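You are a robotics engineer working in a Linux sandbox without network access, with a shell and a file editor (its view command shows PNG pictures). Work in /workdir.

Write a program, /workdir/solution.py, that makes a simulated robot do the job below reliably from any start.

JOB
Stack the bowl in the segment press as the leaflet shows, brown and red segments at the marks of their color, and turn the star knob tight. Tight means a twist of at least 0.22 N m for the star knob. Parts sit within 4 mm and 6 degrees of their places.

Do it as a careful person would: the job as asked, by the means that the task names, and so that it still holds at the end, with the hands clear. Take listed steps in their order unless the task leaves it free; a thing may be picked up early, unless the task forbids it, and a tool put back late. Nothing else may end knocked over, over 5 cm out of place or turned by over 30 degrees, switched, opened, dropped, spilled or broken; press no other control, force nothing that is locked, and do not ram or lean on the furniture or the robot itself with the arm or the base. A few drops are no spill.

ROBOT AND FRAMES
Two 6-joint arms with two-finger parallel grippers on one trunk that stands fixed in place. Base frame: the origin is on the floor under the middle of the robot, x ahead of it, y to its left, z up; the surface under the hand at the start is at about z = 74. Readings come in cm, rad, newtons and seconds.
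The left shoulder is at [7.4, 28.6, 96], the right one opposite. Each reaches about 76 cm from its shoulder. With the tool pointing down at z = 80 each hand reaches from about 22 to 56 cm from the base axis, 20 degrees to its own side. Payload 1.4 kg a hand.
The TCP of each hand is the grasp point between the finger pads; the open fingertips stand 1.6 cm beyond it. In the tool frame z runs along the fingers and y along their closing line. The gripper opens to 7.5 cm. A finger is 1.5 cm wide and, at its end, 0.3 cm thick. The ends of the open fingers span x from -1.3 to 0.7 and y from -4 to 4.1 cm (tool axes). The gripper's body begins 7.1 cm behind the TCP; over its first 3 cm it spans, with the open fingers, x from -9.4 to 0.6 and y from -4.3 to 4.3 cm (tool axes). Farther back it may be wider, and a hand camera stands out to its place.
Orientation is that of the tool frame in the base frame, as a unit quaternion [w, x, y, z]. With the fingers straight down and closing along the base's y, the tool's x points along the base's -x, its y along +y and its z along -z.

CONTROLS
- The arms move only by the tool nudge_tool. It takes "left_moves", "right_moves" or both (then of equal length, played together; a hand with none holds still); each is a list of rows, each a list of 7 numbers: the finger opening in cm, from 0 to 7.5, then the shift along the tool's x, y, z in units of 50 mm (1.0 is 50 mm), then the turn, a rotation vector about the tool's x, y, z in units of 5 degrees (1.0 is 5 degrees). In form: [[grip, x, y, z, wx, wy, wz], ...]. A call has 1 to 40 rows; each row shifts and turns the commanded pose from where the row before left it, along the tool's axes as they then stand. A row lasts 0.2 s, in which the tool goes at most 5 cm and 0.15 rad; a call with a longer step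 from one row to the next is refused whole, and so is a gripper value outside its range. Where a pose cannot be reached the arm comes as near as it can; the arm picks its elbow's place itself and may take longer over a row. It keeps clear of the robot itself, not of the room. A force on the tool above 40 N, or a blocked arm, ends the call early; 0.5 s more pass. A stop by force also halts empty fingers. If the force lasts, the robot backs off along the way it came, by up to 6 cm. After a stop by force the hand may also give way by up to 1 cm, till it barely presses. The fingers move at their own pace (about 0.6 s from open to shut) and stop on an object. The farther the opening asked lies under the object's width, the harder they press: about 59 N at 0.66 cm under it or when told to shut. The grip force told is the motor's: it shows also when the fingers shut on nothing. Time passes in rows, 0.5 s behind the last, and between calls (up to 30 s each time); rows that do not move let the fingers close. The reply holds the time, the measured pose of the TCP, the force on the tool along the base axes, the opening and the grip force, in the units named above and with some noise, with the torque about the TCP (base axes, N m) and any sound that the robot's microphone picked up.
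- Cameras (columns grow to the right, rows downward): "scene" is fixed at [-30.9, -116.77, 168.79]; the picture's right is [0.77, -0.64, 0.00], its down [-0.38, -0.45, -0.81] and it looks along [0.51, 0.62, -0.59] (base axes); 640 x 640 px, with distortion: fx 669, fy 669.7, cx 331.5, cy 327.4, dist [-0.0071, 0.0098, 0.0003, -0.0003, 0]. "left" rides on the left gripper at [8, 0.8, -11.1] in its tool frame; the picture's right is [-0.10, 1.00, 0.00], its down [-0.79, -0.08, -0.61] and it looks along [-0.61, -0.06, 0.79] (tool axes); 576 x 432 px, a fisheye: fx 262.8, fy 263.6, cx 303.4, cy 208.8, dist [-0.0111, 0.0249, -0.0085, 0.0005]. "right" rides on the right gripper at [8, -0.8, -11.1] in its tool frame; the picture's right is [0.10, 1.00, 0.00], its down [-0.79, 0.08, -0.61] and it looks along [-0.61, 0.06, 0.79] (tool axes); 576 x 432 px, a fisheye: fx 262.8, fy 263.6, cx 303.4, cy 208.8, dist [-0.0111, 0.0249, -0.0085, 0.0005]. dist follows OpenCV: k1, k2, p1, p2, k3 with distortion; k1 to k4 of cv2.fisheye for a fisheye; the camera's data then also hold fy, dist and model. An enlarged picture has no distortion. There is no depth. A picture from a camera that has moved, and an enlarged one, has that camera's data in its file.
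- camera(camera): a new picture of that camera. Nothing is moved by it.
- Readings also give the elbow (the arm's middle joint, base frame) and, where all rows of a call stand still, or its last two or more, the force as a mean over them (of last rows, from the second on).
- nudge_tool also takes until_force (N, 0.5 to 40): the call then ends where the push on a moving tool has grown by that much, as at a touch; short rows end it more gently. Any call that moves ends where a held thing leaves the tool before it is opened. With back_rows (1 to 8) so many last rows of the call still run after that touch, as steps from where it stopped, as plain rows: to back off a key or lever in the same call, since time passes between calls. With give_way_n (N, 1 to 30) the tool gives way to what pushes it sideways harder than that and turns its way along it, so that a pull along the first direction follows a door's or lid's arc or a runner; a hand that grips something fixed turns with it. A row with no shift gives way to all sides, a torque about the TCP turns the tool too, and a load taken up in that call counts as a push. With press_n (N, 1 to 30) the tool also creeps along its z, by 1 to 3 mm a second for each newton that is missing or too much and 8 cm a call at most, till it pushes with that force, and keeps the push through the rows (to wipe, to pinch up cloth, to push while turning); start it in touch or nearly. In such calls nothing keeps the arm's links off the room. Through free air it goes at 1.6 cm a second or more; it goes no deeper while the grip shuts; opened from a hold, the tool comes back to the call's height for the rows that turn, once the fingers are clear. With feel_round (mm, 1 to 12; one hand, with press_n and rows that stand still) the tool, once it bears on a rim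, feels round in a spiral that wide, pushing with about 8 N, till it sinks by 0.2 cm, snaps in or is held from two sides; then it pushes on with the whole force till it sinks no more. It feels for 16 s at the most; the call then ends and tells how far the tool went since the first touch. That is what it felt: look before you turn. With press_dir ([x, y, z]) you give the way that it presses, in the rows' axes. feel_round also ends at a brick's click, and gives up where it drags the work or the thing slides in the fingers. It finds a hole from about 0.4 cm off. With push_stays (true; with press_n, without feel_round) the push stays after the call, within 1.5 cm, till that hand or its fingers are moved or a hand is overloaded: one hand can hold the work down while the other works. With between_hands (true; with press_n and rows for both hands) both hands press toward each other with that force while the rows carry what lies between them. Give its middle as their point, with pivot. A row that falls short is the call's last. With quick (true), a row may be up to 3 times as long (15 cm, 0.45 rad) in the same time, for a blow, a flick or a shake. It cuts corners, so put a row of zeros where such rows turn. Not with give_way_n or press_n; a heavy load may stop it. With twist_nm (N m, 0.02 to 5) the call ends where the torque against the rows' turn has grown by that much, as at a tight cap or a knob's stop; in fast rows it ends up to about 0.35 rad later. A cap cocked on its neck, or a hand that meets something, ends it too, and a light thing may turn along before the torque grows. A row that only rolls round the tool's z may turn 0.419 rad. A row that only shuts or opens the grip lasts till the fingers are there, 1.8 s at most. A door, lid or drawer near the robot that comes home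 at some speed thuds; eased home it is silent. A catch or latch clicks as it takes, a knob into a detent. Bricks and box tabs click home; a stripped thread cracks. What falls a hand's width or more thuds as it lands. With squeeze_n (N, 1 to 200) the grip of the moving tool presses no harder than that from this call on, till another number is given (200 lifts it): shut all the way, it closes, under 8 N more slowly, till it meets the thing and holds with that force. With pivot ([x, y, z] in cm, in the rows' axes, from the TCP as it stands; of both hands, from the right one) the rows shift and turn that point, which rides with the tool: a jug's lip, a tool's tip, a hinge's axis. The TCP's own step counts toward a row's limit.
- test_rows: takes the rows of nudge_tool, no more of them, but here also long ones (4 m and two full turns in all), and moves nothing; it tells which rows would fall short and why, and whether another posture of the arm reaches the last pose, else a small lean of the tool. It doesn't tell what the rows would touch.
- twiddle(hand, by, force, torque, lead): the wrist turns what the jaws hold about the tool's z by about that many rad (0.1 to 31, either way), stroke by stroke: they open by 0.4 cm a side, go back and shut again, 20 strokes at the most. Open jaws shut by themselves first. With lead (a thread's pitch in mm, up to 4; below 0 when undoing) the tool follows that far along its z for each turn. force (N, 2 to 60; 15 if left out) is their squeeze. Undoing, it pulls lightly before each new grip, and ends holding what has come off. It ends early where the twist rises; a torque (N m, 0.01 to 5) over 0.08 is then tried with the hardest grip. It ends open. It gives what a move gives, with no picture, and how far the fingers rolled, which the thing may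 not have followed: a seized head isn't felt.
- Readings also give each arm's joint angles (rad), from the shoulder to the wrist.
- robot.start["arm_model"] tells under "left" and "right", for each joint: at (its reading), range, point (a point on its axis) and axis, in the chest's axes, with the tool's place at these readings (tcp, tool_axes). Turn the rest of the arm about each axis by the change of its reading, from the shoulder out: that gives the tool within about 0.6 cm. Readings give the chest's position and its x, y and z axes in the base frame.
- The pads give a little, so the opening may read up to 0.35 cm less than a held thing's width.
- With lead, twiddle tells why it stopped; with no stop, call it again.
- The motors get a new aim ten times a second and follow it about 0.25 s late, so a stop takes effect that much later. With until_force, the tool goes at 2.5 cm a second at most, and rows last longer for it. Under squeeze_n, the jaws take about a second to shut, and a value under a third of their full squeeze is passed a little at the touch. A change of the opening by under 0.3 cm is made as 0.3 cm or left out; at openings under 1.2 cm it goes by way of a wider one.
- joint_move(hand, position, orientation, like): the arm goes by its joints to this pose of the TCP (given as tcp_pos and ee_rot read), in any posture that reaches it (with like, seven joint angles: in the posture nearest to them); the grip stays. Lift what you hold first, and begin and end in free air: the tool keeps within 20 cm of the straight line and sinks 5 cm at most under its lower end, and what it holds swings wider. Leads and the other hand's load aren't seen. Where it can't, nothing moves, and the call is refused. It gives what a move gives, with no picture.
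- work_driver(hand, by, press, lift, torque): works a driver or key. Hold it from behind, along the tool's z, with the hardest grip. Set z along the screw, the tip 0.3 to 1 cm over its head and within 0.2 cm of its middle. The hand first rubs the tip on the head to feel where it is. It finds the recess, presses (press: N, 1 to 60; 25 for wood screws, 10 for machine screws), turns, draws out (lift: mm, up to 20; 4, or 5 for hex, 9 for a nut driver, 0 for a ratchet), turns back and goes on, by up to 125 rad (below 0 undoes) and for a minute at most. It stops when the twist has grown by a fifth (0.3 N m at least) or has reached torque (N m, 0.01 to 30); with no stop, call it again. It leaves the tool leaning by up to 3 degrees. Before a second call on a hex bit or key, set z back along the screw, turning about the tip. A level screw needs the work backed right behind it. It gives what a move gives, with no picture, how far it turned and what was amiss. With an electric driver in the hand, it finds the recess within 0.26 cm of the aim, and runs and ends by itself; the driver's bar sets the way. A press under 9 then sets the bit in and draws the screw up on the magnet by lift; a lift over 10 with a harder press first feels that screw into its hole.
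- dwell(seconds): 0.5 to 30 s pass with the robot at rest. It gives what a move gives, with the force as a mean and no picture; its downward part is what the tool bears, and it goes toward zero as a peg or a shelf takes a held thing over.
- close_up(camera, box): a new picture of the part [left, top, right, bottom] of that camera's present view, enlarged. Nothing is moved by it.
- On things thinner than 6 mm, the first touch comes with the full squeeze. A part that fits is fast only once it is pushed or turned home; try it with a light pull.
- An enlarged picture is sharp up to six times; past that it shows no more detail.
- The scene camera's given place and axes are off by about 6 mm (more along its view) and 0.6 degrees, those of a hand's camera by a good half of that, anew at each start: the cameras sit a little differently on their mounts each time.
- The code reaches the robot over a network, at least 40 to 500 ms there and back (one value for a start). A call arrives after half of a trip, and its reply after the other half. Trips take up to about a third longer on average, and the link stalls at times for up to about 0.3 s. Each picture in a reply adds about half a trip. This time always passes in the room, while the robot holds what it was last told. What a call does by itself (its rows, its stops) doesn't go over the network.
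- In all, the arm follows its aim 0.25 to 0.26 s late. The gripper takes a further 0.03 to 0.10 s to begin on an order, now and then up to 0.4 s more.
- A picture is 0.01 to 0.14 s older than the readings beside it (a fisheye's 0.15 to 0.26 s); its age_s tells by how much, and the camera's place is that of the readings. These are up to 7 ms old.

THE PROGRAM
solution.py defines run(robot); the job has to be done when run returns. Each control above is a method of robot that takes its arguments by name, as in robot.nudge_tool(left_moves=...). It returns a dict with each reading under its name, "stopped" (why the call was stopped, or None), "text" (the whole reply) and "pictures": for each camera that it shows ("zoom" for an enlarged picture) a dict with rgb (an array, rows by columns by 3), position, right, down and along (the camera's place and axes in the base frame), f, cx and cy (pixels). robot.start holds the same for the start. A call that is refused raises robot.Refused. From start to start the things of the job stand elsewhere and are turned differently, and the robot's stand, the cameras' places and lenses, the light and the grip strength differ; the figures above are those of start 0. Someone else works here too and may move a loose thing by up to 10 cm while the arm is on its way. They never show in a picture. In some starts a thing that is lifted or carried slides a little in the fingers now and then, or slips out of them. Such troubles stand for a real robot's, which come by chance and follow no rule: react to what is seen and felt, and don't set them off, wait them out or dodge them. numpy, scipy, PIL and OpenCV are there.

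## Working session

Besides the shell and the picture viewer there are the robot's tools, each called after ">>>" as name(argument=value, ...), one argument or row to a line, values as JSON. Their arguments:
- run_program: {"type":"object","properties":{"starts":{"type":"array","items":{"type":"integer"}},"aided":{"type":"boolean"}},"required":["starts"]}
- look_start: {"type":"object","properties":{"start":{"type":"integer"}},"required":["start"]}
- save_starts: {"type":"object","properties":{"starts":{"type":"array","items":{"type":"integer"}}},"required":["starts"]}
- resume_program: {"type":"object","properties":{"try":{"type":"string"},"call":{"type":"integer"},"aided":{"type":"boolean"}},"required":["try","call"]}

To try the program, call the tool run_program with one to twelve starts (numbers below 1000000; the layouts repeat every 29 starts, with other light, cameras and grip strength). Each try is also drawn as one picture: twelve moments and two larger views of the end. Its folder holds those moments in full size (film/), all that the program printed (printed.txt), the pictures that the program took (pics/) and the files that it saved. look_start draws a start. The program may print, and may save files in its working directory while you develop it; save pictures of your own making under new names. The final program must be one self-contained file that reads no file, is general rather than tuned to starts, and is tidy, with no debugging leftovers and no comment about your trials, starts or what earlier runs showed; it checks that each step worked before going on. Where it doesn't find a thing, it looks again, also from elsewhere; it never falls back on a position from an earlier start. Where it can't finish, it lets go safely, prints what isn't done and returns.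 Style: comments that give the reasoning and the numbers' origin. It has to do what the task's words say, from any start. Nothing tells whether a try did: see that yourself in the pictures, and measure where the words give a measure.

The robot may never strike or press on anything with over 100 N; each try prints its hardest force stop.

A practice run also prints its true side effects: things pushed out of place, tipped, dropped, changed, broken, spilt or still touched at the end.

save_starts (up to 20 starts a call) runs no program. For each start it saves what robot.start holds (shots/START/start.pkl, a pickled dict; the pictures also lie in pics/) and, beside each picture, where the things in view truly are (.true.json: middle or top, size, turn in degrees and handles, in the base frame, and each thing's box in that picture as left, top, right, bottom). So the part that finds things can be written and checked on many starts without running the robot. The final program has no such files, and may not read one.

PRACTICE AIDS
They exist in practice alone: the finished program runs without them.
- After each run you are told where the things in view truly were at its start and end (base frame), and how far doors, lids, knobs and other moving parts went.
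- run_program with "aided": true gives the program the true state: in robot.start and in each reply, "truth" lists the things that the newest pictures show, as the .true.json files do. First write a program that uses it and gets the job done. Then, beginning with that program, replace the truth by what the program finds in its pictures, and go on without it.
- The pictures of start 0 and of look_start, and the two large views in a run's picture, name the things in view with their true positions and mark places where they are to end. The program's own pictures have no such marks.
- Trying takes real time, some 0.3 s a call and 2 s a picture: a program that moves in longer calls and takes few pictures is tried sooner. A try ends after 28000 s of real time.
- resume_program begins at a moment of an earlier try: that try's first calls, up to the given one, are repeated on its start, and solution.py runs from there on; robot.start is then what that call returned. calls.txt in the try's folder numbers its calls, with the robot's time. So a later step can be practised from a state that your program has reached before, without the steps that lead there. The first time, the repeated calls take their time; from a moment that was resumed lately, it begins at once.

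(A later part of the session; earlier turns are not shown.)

```bash
cd /workdir/runs; for r in 1 5 9; do echo "== $r"; cut -c1-330 013_start$r/trace.txt | grep -v -E " gate |refit TARGET" | tail -n +4; done
```

```text
== 1
  87.0 z21 map wr[ 37 -40]t0 mr[ 43 -62]t0 pr[ 64 -60]t0 ss[54  3]t0 bd[ 59 -17]t0 ms[36  3]t1 ms[25 -5]t89 ms[37 -5]t1 ms[31  0]t0 ms[42  2]t0 ms[43 -7]t1 ws[35 10]t0 ws[29 10]t0 ws[43  9]t1 ps[37 23]t0 ps[29 16]t1 ps[43 16]t0 sk[ 29 -61]t0 ww[ 28 -52]t1
  87.0 z21 PLAN [call 45] spider [53.9  3.2 78.9] t0 lean 40 pinch 1 left -> seat 60 effort 0 lean 40 cost 19 cpu 21 wall 110
 122.1 z23    held 0.82 278 [-0.4 -0.1  0.1  0.   0.4 -0.2] open 0.53
 141.3 z31   step [-0.2 -0.8 -9.5 -0.2 -0.7  0.3] [  5.3 -11.4   2.3]
 142.7 z31   step [-1.1 -0.6 -7.9 -0.1 -0.7  0.4] [  5.3 -12.2   3. ]
 144.2 z31   step [-1.   0.1 -2.6  0.1 -0.8  0.4] [  5.9 -13.3   3.2]
 145.6 z31   step [-1.1  0.1  2.6  0.1 -0.7  0.4] [  6.5 -13.7   2.5]
 145.6 z32 down [-0.1  0.2  2.9  0.1 -0.8  0.5]
 152.5 z33 seat [-0.8  0.4  0.4  0.3 -0.3  0.4] [-1.5  1.4  5. ]
 157.3 z34 LEFT spider [-0.3  0.2  0.6 -0.1 -0.   0.2] 0.83 419
 157.3 z34 PLAN [call 82] base disc [ 59.2 -17.   77.2] t0 lean 10 pinch 0 right -> seat 0 effort 0 lean 10 cost 13 cpu 23 wall 217
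 191.7 z36    held 0.73 296 [-0.3 -0.   1.2 -0.2  0.  -0. ] open 4.69
 203.4 z40   step [  1.3   0.4 -12.8  -0.    0.   -0. ] [7.5 3.  2.4]
 205.7 z40   step [-0.9  0.4 -5.9  0.6  0.1  0.3] [-0.8 -2.1  1.4]
 207.9 z40   step [-1.1 -0.1  0.5  0.3  0.3  0.1] [ 2.1 -0.7  3.2]
 207.9 z41 down [-0.8  0.3  0.6  0.4  0.4  0. ]
 212.5 z42 seat [-0.9  0.4 -0.6 -0.2  0.9 -0. ] [-0.1  0.5  3.4]
 216.6 z43 LEFT base disc [-1.4  0.5 -0.6 -0.2 -0.3  0. ] 0.71 306
 216.6 z43 PLAN [call 112] washer [ 28.  -51.7  76.7] t1 lean 1 pinch 0 right -> seat 0 effort 0 lean 0 cost 10 cpu 25 wall 299
 236.5 z45    held 0.65 186 [-1.2  0.3  1.   0.3 -0.3  0. ] open 3.29
 252.4 z50   step [-0.3  0.6 -9.1  0.   0.3 -0. ] [8.2 2.8 1.6]
 253.8 z50   step [-0.6 -0.  -4.7  0.1  0.5  0.3] [7.8 2.7 1.2]
 256.1 z50   step [-0.8  0.1  1.3  0.2  0.2  0.7] [-1.   0.4  2.5]
 256.1 z51 down [-0.7  0.3  1.   0.2  0.1 -0. ]
 259.7 z52 seat [-0.9  0.1  1.9  0.1  0.1 -0. ] [0.1 0.6 2.6]
 264.2 z53 LEFT washer [ 1.1  0.3  0.7  0.   0.3 -0. ] 0.91 146
 264.2 z53 PLAN [call 141] star knob [ 29.4 -61.2  77. ] t0 lean 0 pinch 0 right -> seat 0 effort 0 lean 0 cost 10 cpu 26 wall 371
 280.5 z55    held 0.66 338 [0.2 0.2 0.1 0.1 0.3 0.1] open 4.69
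 297.4 z59   step [-1.   0.  -9.8  0.6 -0.2  0.1] [-2.   0.   1.9]
 299.0 z59   step [-0.6 -0.4 -5.8  0.5 -0.3  0.2] [0.4 0.7 5.5]
 300.4 z59   step [-0.4 -0.2 -5.8  0.5 -0.3  0.2] [2.  1.3 8.5]
 301.7 z59   step [-0.4 -0.2 -5.8  0.5 -0.3  0.3] [2.3 1.4 9.2]
 301.7 z60 down [-0.9  0.3 -5.7  0.3 -0.3  0.2]
 301.7 z60    !! nudge_tool the right tool went since the first touch: [-0.01, -0.02, -0.02]
 320.1 z61 down [-0.5  0.2 -5.5  0.1  0.4  0.9]
 322.5 z62    held 0.7 336 [-0.3 -0.   0.4 -0.9  1.2 -0.2] open 4.69
 338.1 z69   step [-0.6 -0.2 -5.2 -1.1 -0.4  0.2] [-0.7  1.   3.2]
 339.6 z69   step [-0.4 -0.  -5.1 -1.1 -0.4  0.2] [ 2.5  2.1 10.2]
 341.0 z69   step [-0.4 -0.  -5.  -1.1 -0.4  0.4] [ 2.4  1.9 10.7]
 341.0 z70 down [-0.5 -0.5 -5.4 -1.1 -0.3  0.4]
 341.0 z70    !! nudge_tool the right tool went since the first touch: [-0.01, -0.01, -0.01]
 359.4 z71 down [-0.3 -0.4 -5.2 -1.3  0.2  1.5]
 361.8 z72    held 0.67 337 [ 0.4 -0.1 -0.1 -1.1  2.4  0.9] open 4.69
 377.5 z79   step [-0.7  0.4 -5.  -0.4 -0.3  0.3] [-2.   0.1  3.9]
 379.0 z79   step [-0.4  0.5 -5.  -0.4 -0.4  0.1] [ 2.3  1.5 11.2]
 380.4 z79   step [-0.5  0.5 -5.  -0.4 -0.4  0.1] [ 2.3  1.9 11.4]
 380.4 z80 down [-0.6 -0.2 -5.5 -0.3 -0.2  0.2]
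 380.4 z80    !! nudge_tool the right tool went since the first touch: [0.0, -0.01, -0.01]
 398.8 z81 down [-0.6 -0.3 -5.4 -0.6  0.1 -0.5]
 401.2 z82    held 0.67 335 [-0.   0.   0.1 -0.8  1.8  0.4] open 4.69
 408.1 z84   step [-1.  -0.  -7.7 -0.4 -0.3  0.2] [8.1 3.3 1.5]
 409.7 z84   step [-0.2 -0.  -5.8 -0.5 -0.3  0.2] [9.6 4.3 4.5]
 411.0 z84   step [-0.2  0.2 -5.7 -0.7 -0.2  0.3] [10.1  4.3  6.4]
 412.6 z84   step [-0.3 -0.  -5.6 -0.7  0.3  0.3] [9.8 4.2 6.5]
 412.6 z85 down [-0.5 -0.4 -5.3 -0.7  0.2  0.2]
 412.6 z85    !! nudge_tool the right tool went since the first touch: [0.03, 0.0, -0.19]
 431.0 z86    held 0.62 334 [-0.6  0.6 -1.7 -5.2  0.6  1.7] open 4.74
 431.0 z86 down [-0.6 -0.3 -5.2  0.9  0.8  1.1]
 449.6 z94   step [-0.5 -0.2 -7.6 -0.5 -0.1 -0.2] [6.6 2.8 1.7]
 451.8 z94   step [-1.   0.6 -5.3 -0.4  0.  -0.1] [7.4 3.5 3.4]
 453.1 z94   step [-0.9  0.7 -5.4 -0.4 -0.1 -0.1] [8.  2.8 4.3]
 454.5 z94   step [-1.   0.7 -5.4 -0.5  0.1 -0.1] [7.9 3.  3.8]
 454.5 z95 down [-0.4 -0.4 -5.6 -0.5  0.1 -0.2]
 454.5 z95    !! nudge_tool the right tool went since the first touch: [0.02, -0.01, -0.08]
 473.5 z96    held 0.66 327 [ 0.2  0.3 -1.  -2.9  1.9  1.2] open 4.75
 473.5 z96 down [-0.4 -0.1 -5.4  1.   0.5  2.3]
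 475.9 z97    held 0.65 327 [ 0.3 -0.   0.1  0.   1.2 -0.1] open 4.75
 475.9 z97 REPLAN True
 475.9 z97   -> right -> [ 55.8 -24. ] t10 effort 1 lean 12
 487.6 z99 PLAN [call 258] star knob [ 56.  -24.5  77. ] t1 lean 1 pinch 0 right -> seat 0 effort 0 lean 0 cost 11 cpu 33 wall 957
 499.2 z101    held 0.75 337 [-0.4  0.2 -0.9 -0.7  0.5  0.3] open 4.69
 511.2 z105   step [ 0.3  0.4 -9.8  0.2 -0.1 -0.1] [ 0.  -0.3  3.2]
 512.6 z105   step [-0.4  0.2 -6.9  0.3  0.1 -0.3] [ 0.4 -0.6  3.5]
 514.1 z105   step [-0.5  0.6 -6.6  0.9  0.5  0. ] [2.5 1.2 8. ]
 515.7 z105   step [-0.1 -0.2 -6.   0.9  0.5  0.3] [3.7 1.9 8.4]
 515.7 z106 down [-0.4 -0.3 -5.9  0.8  0.7  0.4]
 515.7 z106    !! nudge_tool the right tool went since the first touch: [0.0, 0.0, -0.04]
 534.1 z107 down [-0.3 -0.2 -5.5  0.7  1.9  0.7]
 536.1 z108    held 0.67 338 [ 0.2  0.   1.  -0.1  1.8 -1.2] open 4.69
 536.1 z108    press right 0.76 637 [ 6.6  2.7  2.7  0.2 -0.1 -0. ]
 546.0 z112   step [-0.9 -0.4 -9.  -0.3  0.4 -0. ] [0.  0.7 3.2]
 547.4 z112   step [-0.8 -0.3 -5.4 -0.2 -0.1  0.6] [-3.   1.   3.6]
 549.3 z112   step [-0.5  0.  -5.4 -0.1 -0.2  0.4] [2.  3.  8.8]
 550.7 z112   step [-0.6 -0.1 -5.3 -0.1 -0.1  0.4] [2.  2.8 8.7]
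 550.7 z113 down [-0.7 -0.1 -5.3 -0.2 -0.2  0.4]
 550.7 z113    !! nudge_tool the right tool went since the first touch: [0.0, -0.01, -0.04]
 569.1 z114 down [-0.5  0.1 -4.8 -0.6  0.8 -0.1]
 571.1 z115    held 0.67 336 [-0.1 -0.   0.2 -0.7  1.5  0.3] open 4.69
 583.0 z120   step [-0.5  0.7 -8.5 -0.7 -0.4 -0.2] [-0.3  0.5  3. ]
 584.3 z120   step [-0.2  0.7 -5.7 -0.8 -0.4 -0.1] [-0.1  1.   3. ]
 585.7 z120   step [-0.2  0.5 -5.1 -1.  -0.5  0.3] [2.2 2.3 7.2]
 587.3 z120   step [-0.3  0.4 -5.1 -1.  -0.3  0.2] [3.5 2.9 8.9]
 587.3 z121 down [-0.3 -0.4 -5.4 -1.1 -0.2  0.1]
 587.3 z121    !! nudge_tool the right tool went since the first touch: [0.01, -0.01, -0.04]
 605.7 z122 down [-0.5 -0.2 -4.9 -1.5  0.8  0.4]
 607.7 z123    held 0.68 338 [0.1 0.  0.5 0.  2.1 0.5] open 4.69
 609.7 z123 END cpu 35.89 wall 1306.08
== 5
  99.4 z21 map wr[ 33 -42]t0 mr[ 41 -58]t0 pr[ 59 -61]t0 ss[58 -2]t0 bd[ 55 -31]t1 ms[40  0]t0 ms[35 -6]t0 ms[29  0]t0 ms[42 -7]t0 ms[29 -6]t0 ms[34 -1]t1 ws[28  8]t0 ws[42  7]t0 ws[36  7]t0 ps[36 16]t0 ps[28 16]t0 ps[42 24]t90 sk[ 28 -62]t0 ww[ 28 -54]t0
  99.4 z21 PLAN [call 45] spider [58.4 -2.1 79.2] t0 lean 35 pinch 1 right -> seat 60 effort 0 lean 35 cost 18 cpu 19 wall 114
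 147.0 z23    held 0.73 425 [-0.6  0.1 -0.9  0.4 -0.1  0.2] open 0.55
 168.9 z31   step [-0.3 -0.6 -8.1  0.1 -0.1 -0.1] [-0.4  0.3  3.1]
 170.6 z31   step [-0.2 -0.  -2.8  0.1 -0.2 -0. ] [-0.9  0.3  3.6]
 172.1 z31   step [-0.3  0.6  1.1  0.   0.   0.1] [-0.7  0.8  3.3]
 172.1 z32 down [-0.6  0.2  1.2 -0.   0.  -0. ]
 178.4 z33 seat [-0.3  0.   0.3  0.1 -0.2  0. ] [-2.5  1.3  5.2]
 182.9 z34 LEFT spider [-0.1 -0.4  0.5  0.   0.1  1.2] 0.76 358
 182.9 z34 PLAN [call 83] base disc [ 55.3 -31.2  77.3] t1 lean 1 pinch 0 right -> seat 0 effort 0 lean 0 cost 10 cpu 21 wall 228
 204.9 z36    held 0.77 304 [ 0.2  0.   0.3  0.4  0.5 -0. ] open 4.61
 222.5 z41   step [ 0.5 -0.4 -8.9  0.3 -0.8 -0. ] [-1.6 -1.1  0.8]
 225.0 z41   step [ 1.4 -0.2 -4.5  0.1 -0.3 -0.1] [8.2 1.5 0.8]
 226.5 z41   step [ 0.3 -0.3 -1.   0.1  0.  -0.3] [8.4 1.5 1.5]
 226.5 z42 down [ 0.2 -0.1 -0.5  0.1  0.1  0. ]
 231.3 z43 seat [ 0.6 -0.2 -1.4  0.2 -0.6 -0. ] [-0.3  1.   2.8]
 235.8 z44 LEFT base disc [ 0.6 -0.  -1.   0.   0.3  0. ] 0.85 327
 235.8 z44 PLAN [call 111] washer [ 28.3 -54.5  76.4] t0 lean 0 pinch 0 right -> seat 0 effort 0 lean 0 cost 10 cpu 23 wall 313
 242.7 z45    refit  star knob [ 28.1 -61.5  77. ] 0.56 [-2.4  2.6  0.3  0.1  0.5 -0.2]
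 254.4 z46    held 0.74 198 [-0.5  0.1  0.9  0.1 -1.3  0. ] open 3.29
 277.3 z54   step [ 0.7  0.1 -7.8 -0.3 -1.3  0. ] [-3.   0.7  0.9]
 280.3 z54   step [-0.4 -0.1 -3.6 -0.6 -0.2 -0.3] [8.8 2.5 1.3]
 281.7 z54   step [-0.2  0.3 -1.  -0.6 -0.1 -0.3] [8.3 2.8 1.5]
 281.7 z55 down [-0.2  0.  -0.9 -0.6  0.  -0. ]
 286.1 z56 seat [-0.4  0.  -0.7 -0.4  0.  -0. ] [ 0.6 -0.7  3.3]
 290.6 z57 LEFT washer [0.8 0.  1.2 0.  0.2 0. ] 0.87 145
 290.6 z57 PLAN [call 145] star knob [ 28.1 -61.5  77. ] t0 lean 0 pinch 0 right -> seat 0 effort 0 lean 0 cost 10 cpu 25 wall 408
 309.6 z59    held 0.7 338 [ 0.8 -0.  -0.2  0.2  0.8  0.1] open 4.66
 331.6 z66   step [ 0.7 -0.1 -6.5  0.1  0.4 -0.2] [ 0.  -0.9  3.9]
 333.0 z66   step [ 0.9 -0.  -6.4  0.1  0.3 -0.2] [-4.3 -1.8  3.7]
 334.5 z66   step [ 0.9  0.1 -6.4  0.1  0.3 -0.2] [-4.5 -2.2  4. ]
 334.5 z67 down [ 0.4 -0.2 -6.5  0.1  0.3 -0.2]
 334.5 z67    !! nudge_tool the right tool went since the first touch: [-0.01, 0.0, -0.01]
 353.9 z68 down [ 0.4 -0.1 -6.5  0.2  0.6 -0. ]
 356.1 z69    held 0.72 340 [-0.7  0.   1.2  0.1 -0.6  0.1] open 4.66
 366.6 z73   step [ 0.4  0.2 -6.   0.  -0.1  0.2] [1.5 1.5 5.4]
 368.1 z73   step [ 0.6  0.3 -6.   0.  -0.2  0.2] [4.1 1.9 9.4]
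 369.5 z73   step [ 0.6  0.5 -6.   0.  -0.2  0.2] [4.8 2.1 9.9]
 369.5 z74 down [ 0.2 -0.3 -5.9 -0.1 -0.2  0.2]
 369.5 z74    !! nudge_tool the right tool went since the first touch: [0.0, -0.02, -0.04]
 388.2 z75 down [ 0.4 -0.2 -5.4 -1.1 -0.2  0.1]
 390.9 z76    held 0.71 340 [-0.9  0.   0.3  0.3 -0.5 -0.9] open 4.66
 400.3 z79   step [-1.5  1.6 -8.9 -0.2  0.2  0.5] [-0.1  0.9  3.1]
 401.9 z79   step [-1.4  0.7 -7.1 -0.8  0.2  0.3] [2.7 2.2 5.7]
 403.4 z79   step [-1.3  0.6 -7.1 -0.9  0.2  0.3] [3.6 1.5 8. ]
 404.9 z79   step [-1.2  0.3 -7.2 -0.7  0.2  0.3] [5.2 1.5 8.5]
 404.9 z80    held 0.71 340 [ 1.2 -0.   1.4  0.1  0.1  2.2] open 4.66
 404.9 z80 down [-0.5 -0.2 -5.3 -0.7  0.1  2.2]
 404.9 z80    !! nudge_tool the right tool went since the first touch: [0.0, -0.01, -0.02]
 423.6 z81 down [-0.4 -0.2 -5.1 -1.3  0.2  1.7]
 425.8 z82    held 0.71 336 [-0.  -0.   0.1  1.5 -0.5  0.9] open 4.66
 434.2 z85   step [-1.4 -0.2 -9.5  0.1  0.3 -0.1] [7.4 3.  1.9]
 435.7 z85   step [-0.7  0.3 -6.4  0.1  0.1 -0.1] [7.4 2.9 2.1]
 437.8 z85   step [-0.2  0.2 -5.7  0.   0.5  0.3] [7.3 2.1 3.1]
 440.0 z85   step [-0.4  0.  -5.4 -0.   0.6  0.2] [-2.3  1.3  4.2]
 440.0 z86 down [-0.5 -0.2 -5.6 -0.1  0.6  0.1]
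 440.0 z86    !! nudge_tool the right tool went since the first touch: [0.01, -0.01, -0.03]
 459.3 z87 down [-0.5 -0.2 -5.3 -0.7  0.3  1.3]
 476.8 z94   step [ 1.2 -0.3 -6.9  0.5 -0.  -0.2] [ 2.4 -0.6  5.1]
 478.2 z94   step [ 0.3  0.3 -6.1  0.6  0.1  0. ] [ 5.3 -0.4  8.6]
 479.7 z94   step [ 0.3  0.3 -6.   0.5  0.1  0. ] [ 4.5 -0.1  9.2]
 479.7 z95 down [ 0.2 -0.2 -6.   0.6  0.2 -0.2]
 479.7 z95    !! nudge_tool the right tool went since the first touch: [-0.01, 0.0, -0.01]
 498.3 z96    held 0.5 328 [ 0. -0.  0. -0. -0. -0.] open 4.66
 498.3 z96 down [ 0.3 -0.2 -5.9  0.2  0.2 -0.1]
 501.0 z97    held 0.7 320 [-0.8 -0.   0.6  0.3  0.1  2.6] open 4.66
 501.0 z97 REPLAN True
 501.0 z97   -> right -> [ 53.2 -21. ] t0 effort 1 lean 3
 507.4 z98    held 0.73 328 [ 0.8 -0.  -1.1 -0.4  2.1 -0.1] open 4.66
 515.0 z99 PLAN [call 254] star knob [ 53.2 -21.2  77.1] t1 lean 1 pinch 0 right -> seat 0 effort 0 lean 0 cost 10 cpu 31 wall 995
 529.9 z101    held 0.7 336 [ 0.3  0.   0.2  0.   3.6 -0. ] open 4.66
 536.4 z102    held 0.73 336 [-0.1 -0.   0.2 -0.2  1.  -0. ] open 4.66
 547.1 z106   step [ 0.6 -0.  -7.5  0.2 -0.3  0.5] [-0.2  0.7  3.2]
 549.2 z106   step [ 0.4 -0.  -6.1  0.2 -0.4  0.4] [ 5.   2.4 10.3]
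 550.7 z106   step [ 0.5  0.  -6.1  0.2 -0.4  0.4] [3.5 2.3 9.2]
 552.1 z106   step [ 0.5  0.  -6.1  0.2 -0.4  0.4] [3.2 2.  9.1]
 552.1 z107 down [-0.2 -0.2 -6.1  0.1 -0.2  0.5]
 552.1 z107    !! nudge_tool the right tool went since the first touch: [-0.01, -0.01, -0.01]
 570.9 z108 down [-0.1 -0.2 -5.9 -0.1  0.4 -0. ]
 573.1 z109    held 0.71 338 [ 0.2 -0.   0.1  0.   1.9  0.5] open 4.66
 590.1 z116   step [ 0.2 -0.5 -5.9  1.  -0.   0.5] [ 0.9 -1.2  4.2]
 591.8 z116   step [ 0.4 -0.2 -6.   1.  -0.1  0.5] [ 3.9  0.5 10.8]
 593.2 z116   step [ 0.4 -0.2 -6.   1.  -0.1  0.5] [ 3.8  0.8 10.2]
 593.2 z117 down [-0.1 -0.2 -6.1  1.  -0.1  0.5]
 593.2 z117    !! nudge_tool the right tool went since the first touch: [-0.01, 0.0, -0.01]
 611.9 z118 down [-0.1 -0.2 -6.   1.1  0.6 -0.6]
 614.1 z119    held 0.73 337 [ 0.2 -0.   0.1 -0.6  2.6  0.5] open 4.66
 622.7 z122   step [ 0.9 -0.2 -6.3 -0.   0.2  0.3] [7.7 1.2 1.7]
 625.1 z122   step [ 0.8  1.  -6.  -0.2  0.3  0.4] [-2.7 -0.2  5.6]
 626.6 z122   step [ 1.4  0.2 -6.1 -0.1  0.3  0.2] [-4.1 -1.2  5.4]
 626.6 z123 down [ 1.  -0.1 -6.5 -0.   0.3  0.2]
 626.6 z123    !! nudge_tool the right tool went since the first touch: [0.0, 0.0, -0.01]
 644.6 z123 END cpu 33.74 wall 1320.78
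== 9
 106.8 z21 map wr[36 12]t1 mr[44 -7]t1 pr[ 68 -10]t12 ss[56 60]t0 bd[59 37]t1 ms[35 48]t0 ms[41 55]t1 ms[37 59]t1 ms[29 55]t0 ms[29 48]t0 ms[42 48]t0 ws[37 67]t0 ws[29 62]t0 ws[41 61]t0 ps[30 73]t1 ps[39 75]t1 ps[41 69]t0 sk[ 29 -14]t0 ww[28 -2]t1
 106.8 z21 PLAN [call 47] spider [55.7 60.1 79.1] t0 lean 30 pinch 1 left -> seat 60 effort 0 lean 30 cost 15 cpu 23 wall 115
 154.5 z23    held 0.91 253 [-4.3 -0.  -2.2 -0.6 -1.3  0.1] open 0.53
 175.3 z31   step [ 1.1 -0.5 -6.8 -0.1 -0.1 -0.1] [5.1 2.9 1.8]
 176.8 z31   step [ 1.  -0.8 -2.9 -0.2  0.  -0.3] [4.8 3.1 2.2]
 179.0 z31   step [ 0.4  0.4  2.8 -0.2 -0.4 -0. ] [-1.2  1.9  2.6]
 179.0 z32 down [ 0.6  0.6  3.1 -0.3 -0.4 -0.2]
 184.9 z33 seat [ 0.1  0.1 -0.3 -0.   0.5  0.3] [-0.3  3.1  7.3]
 189.1 z34 LEFT spider [ 0.4  0.3  0.5  0.1  0.  -1.3] 0.82 394
 189.1 z34 PLAN [call 85] base disc [58.8 37.4 77.2] t1 lean 21 pinch 0 left -> seat 0 effort 0 lean 20 cost 12 cpu 25 wall 221
 207.4 z36    held 0.79 288 [-0.4  0.1  0.1 -0.1  0.9  0. ] open 4.59
 226.4 z44   step [ -0.2  -1.5 -12.5  -0.7  -0.1  -0.1] [3.2 1.9 9.8]
 227.7 z44   step [ -0.2  -1.5 -12.5  -0.7  -0.1  -0.1] [ 3.7  2.2 10.3]
 227.7 z45 down [ -0.6  -1.4 -12.5  -0.7  -0.    0. ]
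 227.7 z45    !! nudge_tool the left tool went since the first touch: [0.16, 0.02, -0.14]
 246.0 z46    held 0.77 285 [ 1.2  0.  -1.2 -0.2  7.5  0.1] open 4.59
 246.0 z46 down [ -2.   -0.8 -11.9   1.9  -3.1  -0. ]
 264.5 z54   step [  0.2   0.2 -11.5  -0.4   0.   -0. ] [-6.6  0.8  4.2]
 266.1 z54   step [ 2.6  0.  -2.8 -0.4 -0.8 -0. ] [-0.3  0.9  3.8]
 267.6 z54   step [ 2.1  0.4  2.8 -0.6 -0.5 -0. ] [0.2 1.3 3.3]
 267.6 z55 down [ 2.1  0.2  3.  -0.5 -0.5  0. ]
 272.0 z56 seat [ 1.7  0.5  0.3 -0.2 -0.3  0. ] [-0.2  2.4  6.7]
 277.0 z57 LEFT base disc [ 1.2  0.5 -0.2  0.   0.3 -0. ] 0.88 318
 277.0 z57 PLAN [call 143] washer [28.  -1.7 76.2] t1 lean 1 pinch 0 left -> seat 0 effort 0 lean 0 cost 10 cpu 27 wall 411
 283.8 z58    refit  star knob [ 29.3 -13.8  75.4] 0.38 [-6.1 -7.7 12.3  0.3  0.2 -0.8]
 283.8 z58 PICK FAILED 5.18
 283.8 z58 HUNT star knob [ 29.3 -13.8  75.4]
 307.9 z61   -> [ 28.3 -14.1  75.4]
 307.9 z61 PLAN [call 145] washer [27.9 -5.8 78.7] t85 lean 32 pinch 0 right -> [30.3  2.7] t35 effort 2 lean 30 cost 30 cpu 35 wall 443
 315.4 z62    refit  star knob [ 28.3 -14.1  75.4] 0.55 [  2.9   7.3   4.6  88.2 -18.4   2.1]
 317.9 z63    refit  star knob [ 28.3 -14.1  75.4] 0.55 [  5.5   6.8   2.4  86.1 -25.6  -6. ]
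 317.9 z63 PICK FAILED 4.15
 317.9 z63 HUNT washer [27.3 -6.9 77.8]
 322.9 z64   -> [27.8 -1.6 75.8]
 322.9 z64 PLAN [call 156] washer [27.8 -1.6 75.8] t4 lean 4 pinch 0 left -> seat 0 effort 2 lean 0 cost 10 cpu 40 wall 460
 338.6 z65    refit  star knob [ 28.3 -14.1  75.4] 0.43 [  4.8   0.3   5.   87.3 -21.1  -0.8]
 338.6 z65 PICK FAILED 4.09
 338.6 z65 HUNT star knob [ 28.3 -14.1  75.4]
 405.2 z80   -> [ 28.4 -14.4  75.3]
 405.2 z80 PLAN [call 161] washer [29.4 -3.3 79.8] t80 lean 36 pinch 0 left -> seat 0 effort 0 lean 55 cost 22 cpu 63 wall 548
 421.4 z81 PICK FAILED 5.27
 421.4 z81 PLAN [call 191] washer [27.7 -1.8 76.1] t70 lean 36 pinch 0 left -> seat 0 effort 0 lean 35 cost 17 cpu 64 wall 558
 428.0 z82    refit  star knob [ 28.4 -14.4  75.3] 0.36 [ 5.6  1.2  7.2 -0.3 -0.3  2.8]
 428.0 z82 PICK FAILED 5.27
 428.0 z82 PLAN [call 193] washer [27.9 -1.6 76.6] t1 lean 1 pinch 0 left -> seat 0 effort 0 lean 0 cost 10 cpu 66 wall 565
 435.2 z83    refit  star knob [ 28.9 -14.2  76.6] 0.26 [ 3.5 12.4 -5.5  0.  -0.2 12. ]
 447.4 z84    held 0.73 186 [ 0.6 -0.1  0.4 -0.7 -0.3  0. ] open 3.29
 457.9 z87    held 0.63 188 [-0.3 -0.  -2.5  0.7  1.1 -0. ] open 3.29
 467.0 z93 down [ -0.1   0.1 -10.1   0.4   1.4  -0. ]
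 470.2 z94 seat [-0.9  0.2  2.4  0.4 -0.5 -0. ] [-9.   0.4 -1.7]
 474.1 z95 LEFT washer [ 0.4  0.1  0.7 -0.1  0.1  0. ] 0.87 148
 474.1 z95 HUNT star knob [ 28.9 -14.2  76.6]
 483.0 z96   -> [ 28.6 -13.8  75.5]
 483.0 z96 PLAN [call 225] star knob [ 28.6 -13.8  75.5] t0 lean 35 pinch 3 right -> [31.9 -1.8] t80 effort 2 lean 46 cost 60 cpu 71 wall 660
 491.3 z97 PICK FAILED 5.8
 491.3 z97 HUNT star knob [ 28.6 -13.8  75.5]
 549.8 z112   -> [ 28.5 -14.4  75.3]
 549.8 z112 PLAN [call 230] star knob [ 28.5 -14.4  75.3] t0 lean 0 pinch 0 right -> [31.8 -1.8] t0 effort 1 lean 0 cost 22 cpu 95 wall 737
 558.9 z113 PICK FAILED 6.6
 558.9 z113 HUNT star knob [ 28.5 -14.4  75.3]
 572.7 z116   -> [ 28.4 -14.1  75.2]
 572.7 z116 PLAN [call 258] star knob [ 28.4 -14.1  75.2] t0 lean 5 pinch 0 left -> seat 0 effort 0 lean 5 cost 13 cpu 97 wall 758
 586.1 z117 PICK FAILED 6.6
 586.1 z117 HUNT star knob [ 28.4 -14.1  75.2]
 649.2 z132   -> [ 28.4 -14.3  75.3]
 649.2 z132 PLAN [call 267] star knob [ 28.4 -14.3  75.3] t0 lean 0 pinch 0 right -> [31.8 -1.8] t0 effort 1 lean 0 cost 22 cpu 115 wall 838
 657.3 z133 PICK FAILED 6.57
 657.3 z133 HUNT star knob [ 28.4 -14.3  75.3]
 667.7 z135   -> [ 28.7 -13.8  75.5]
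 667.7 z135 END cpu 118.55 wall 855.45
```

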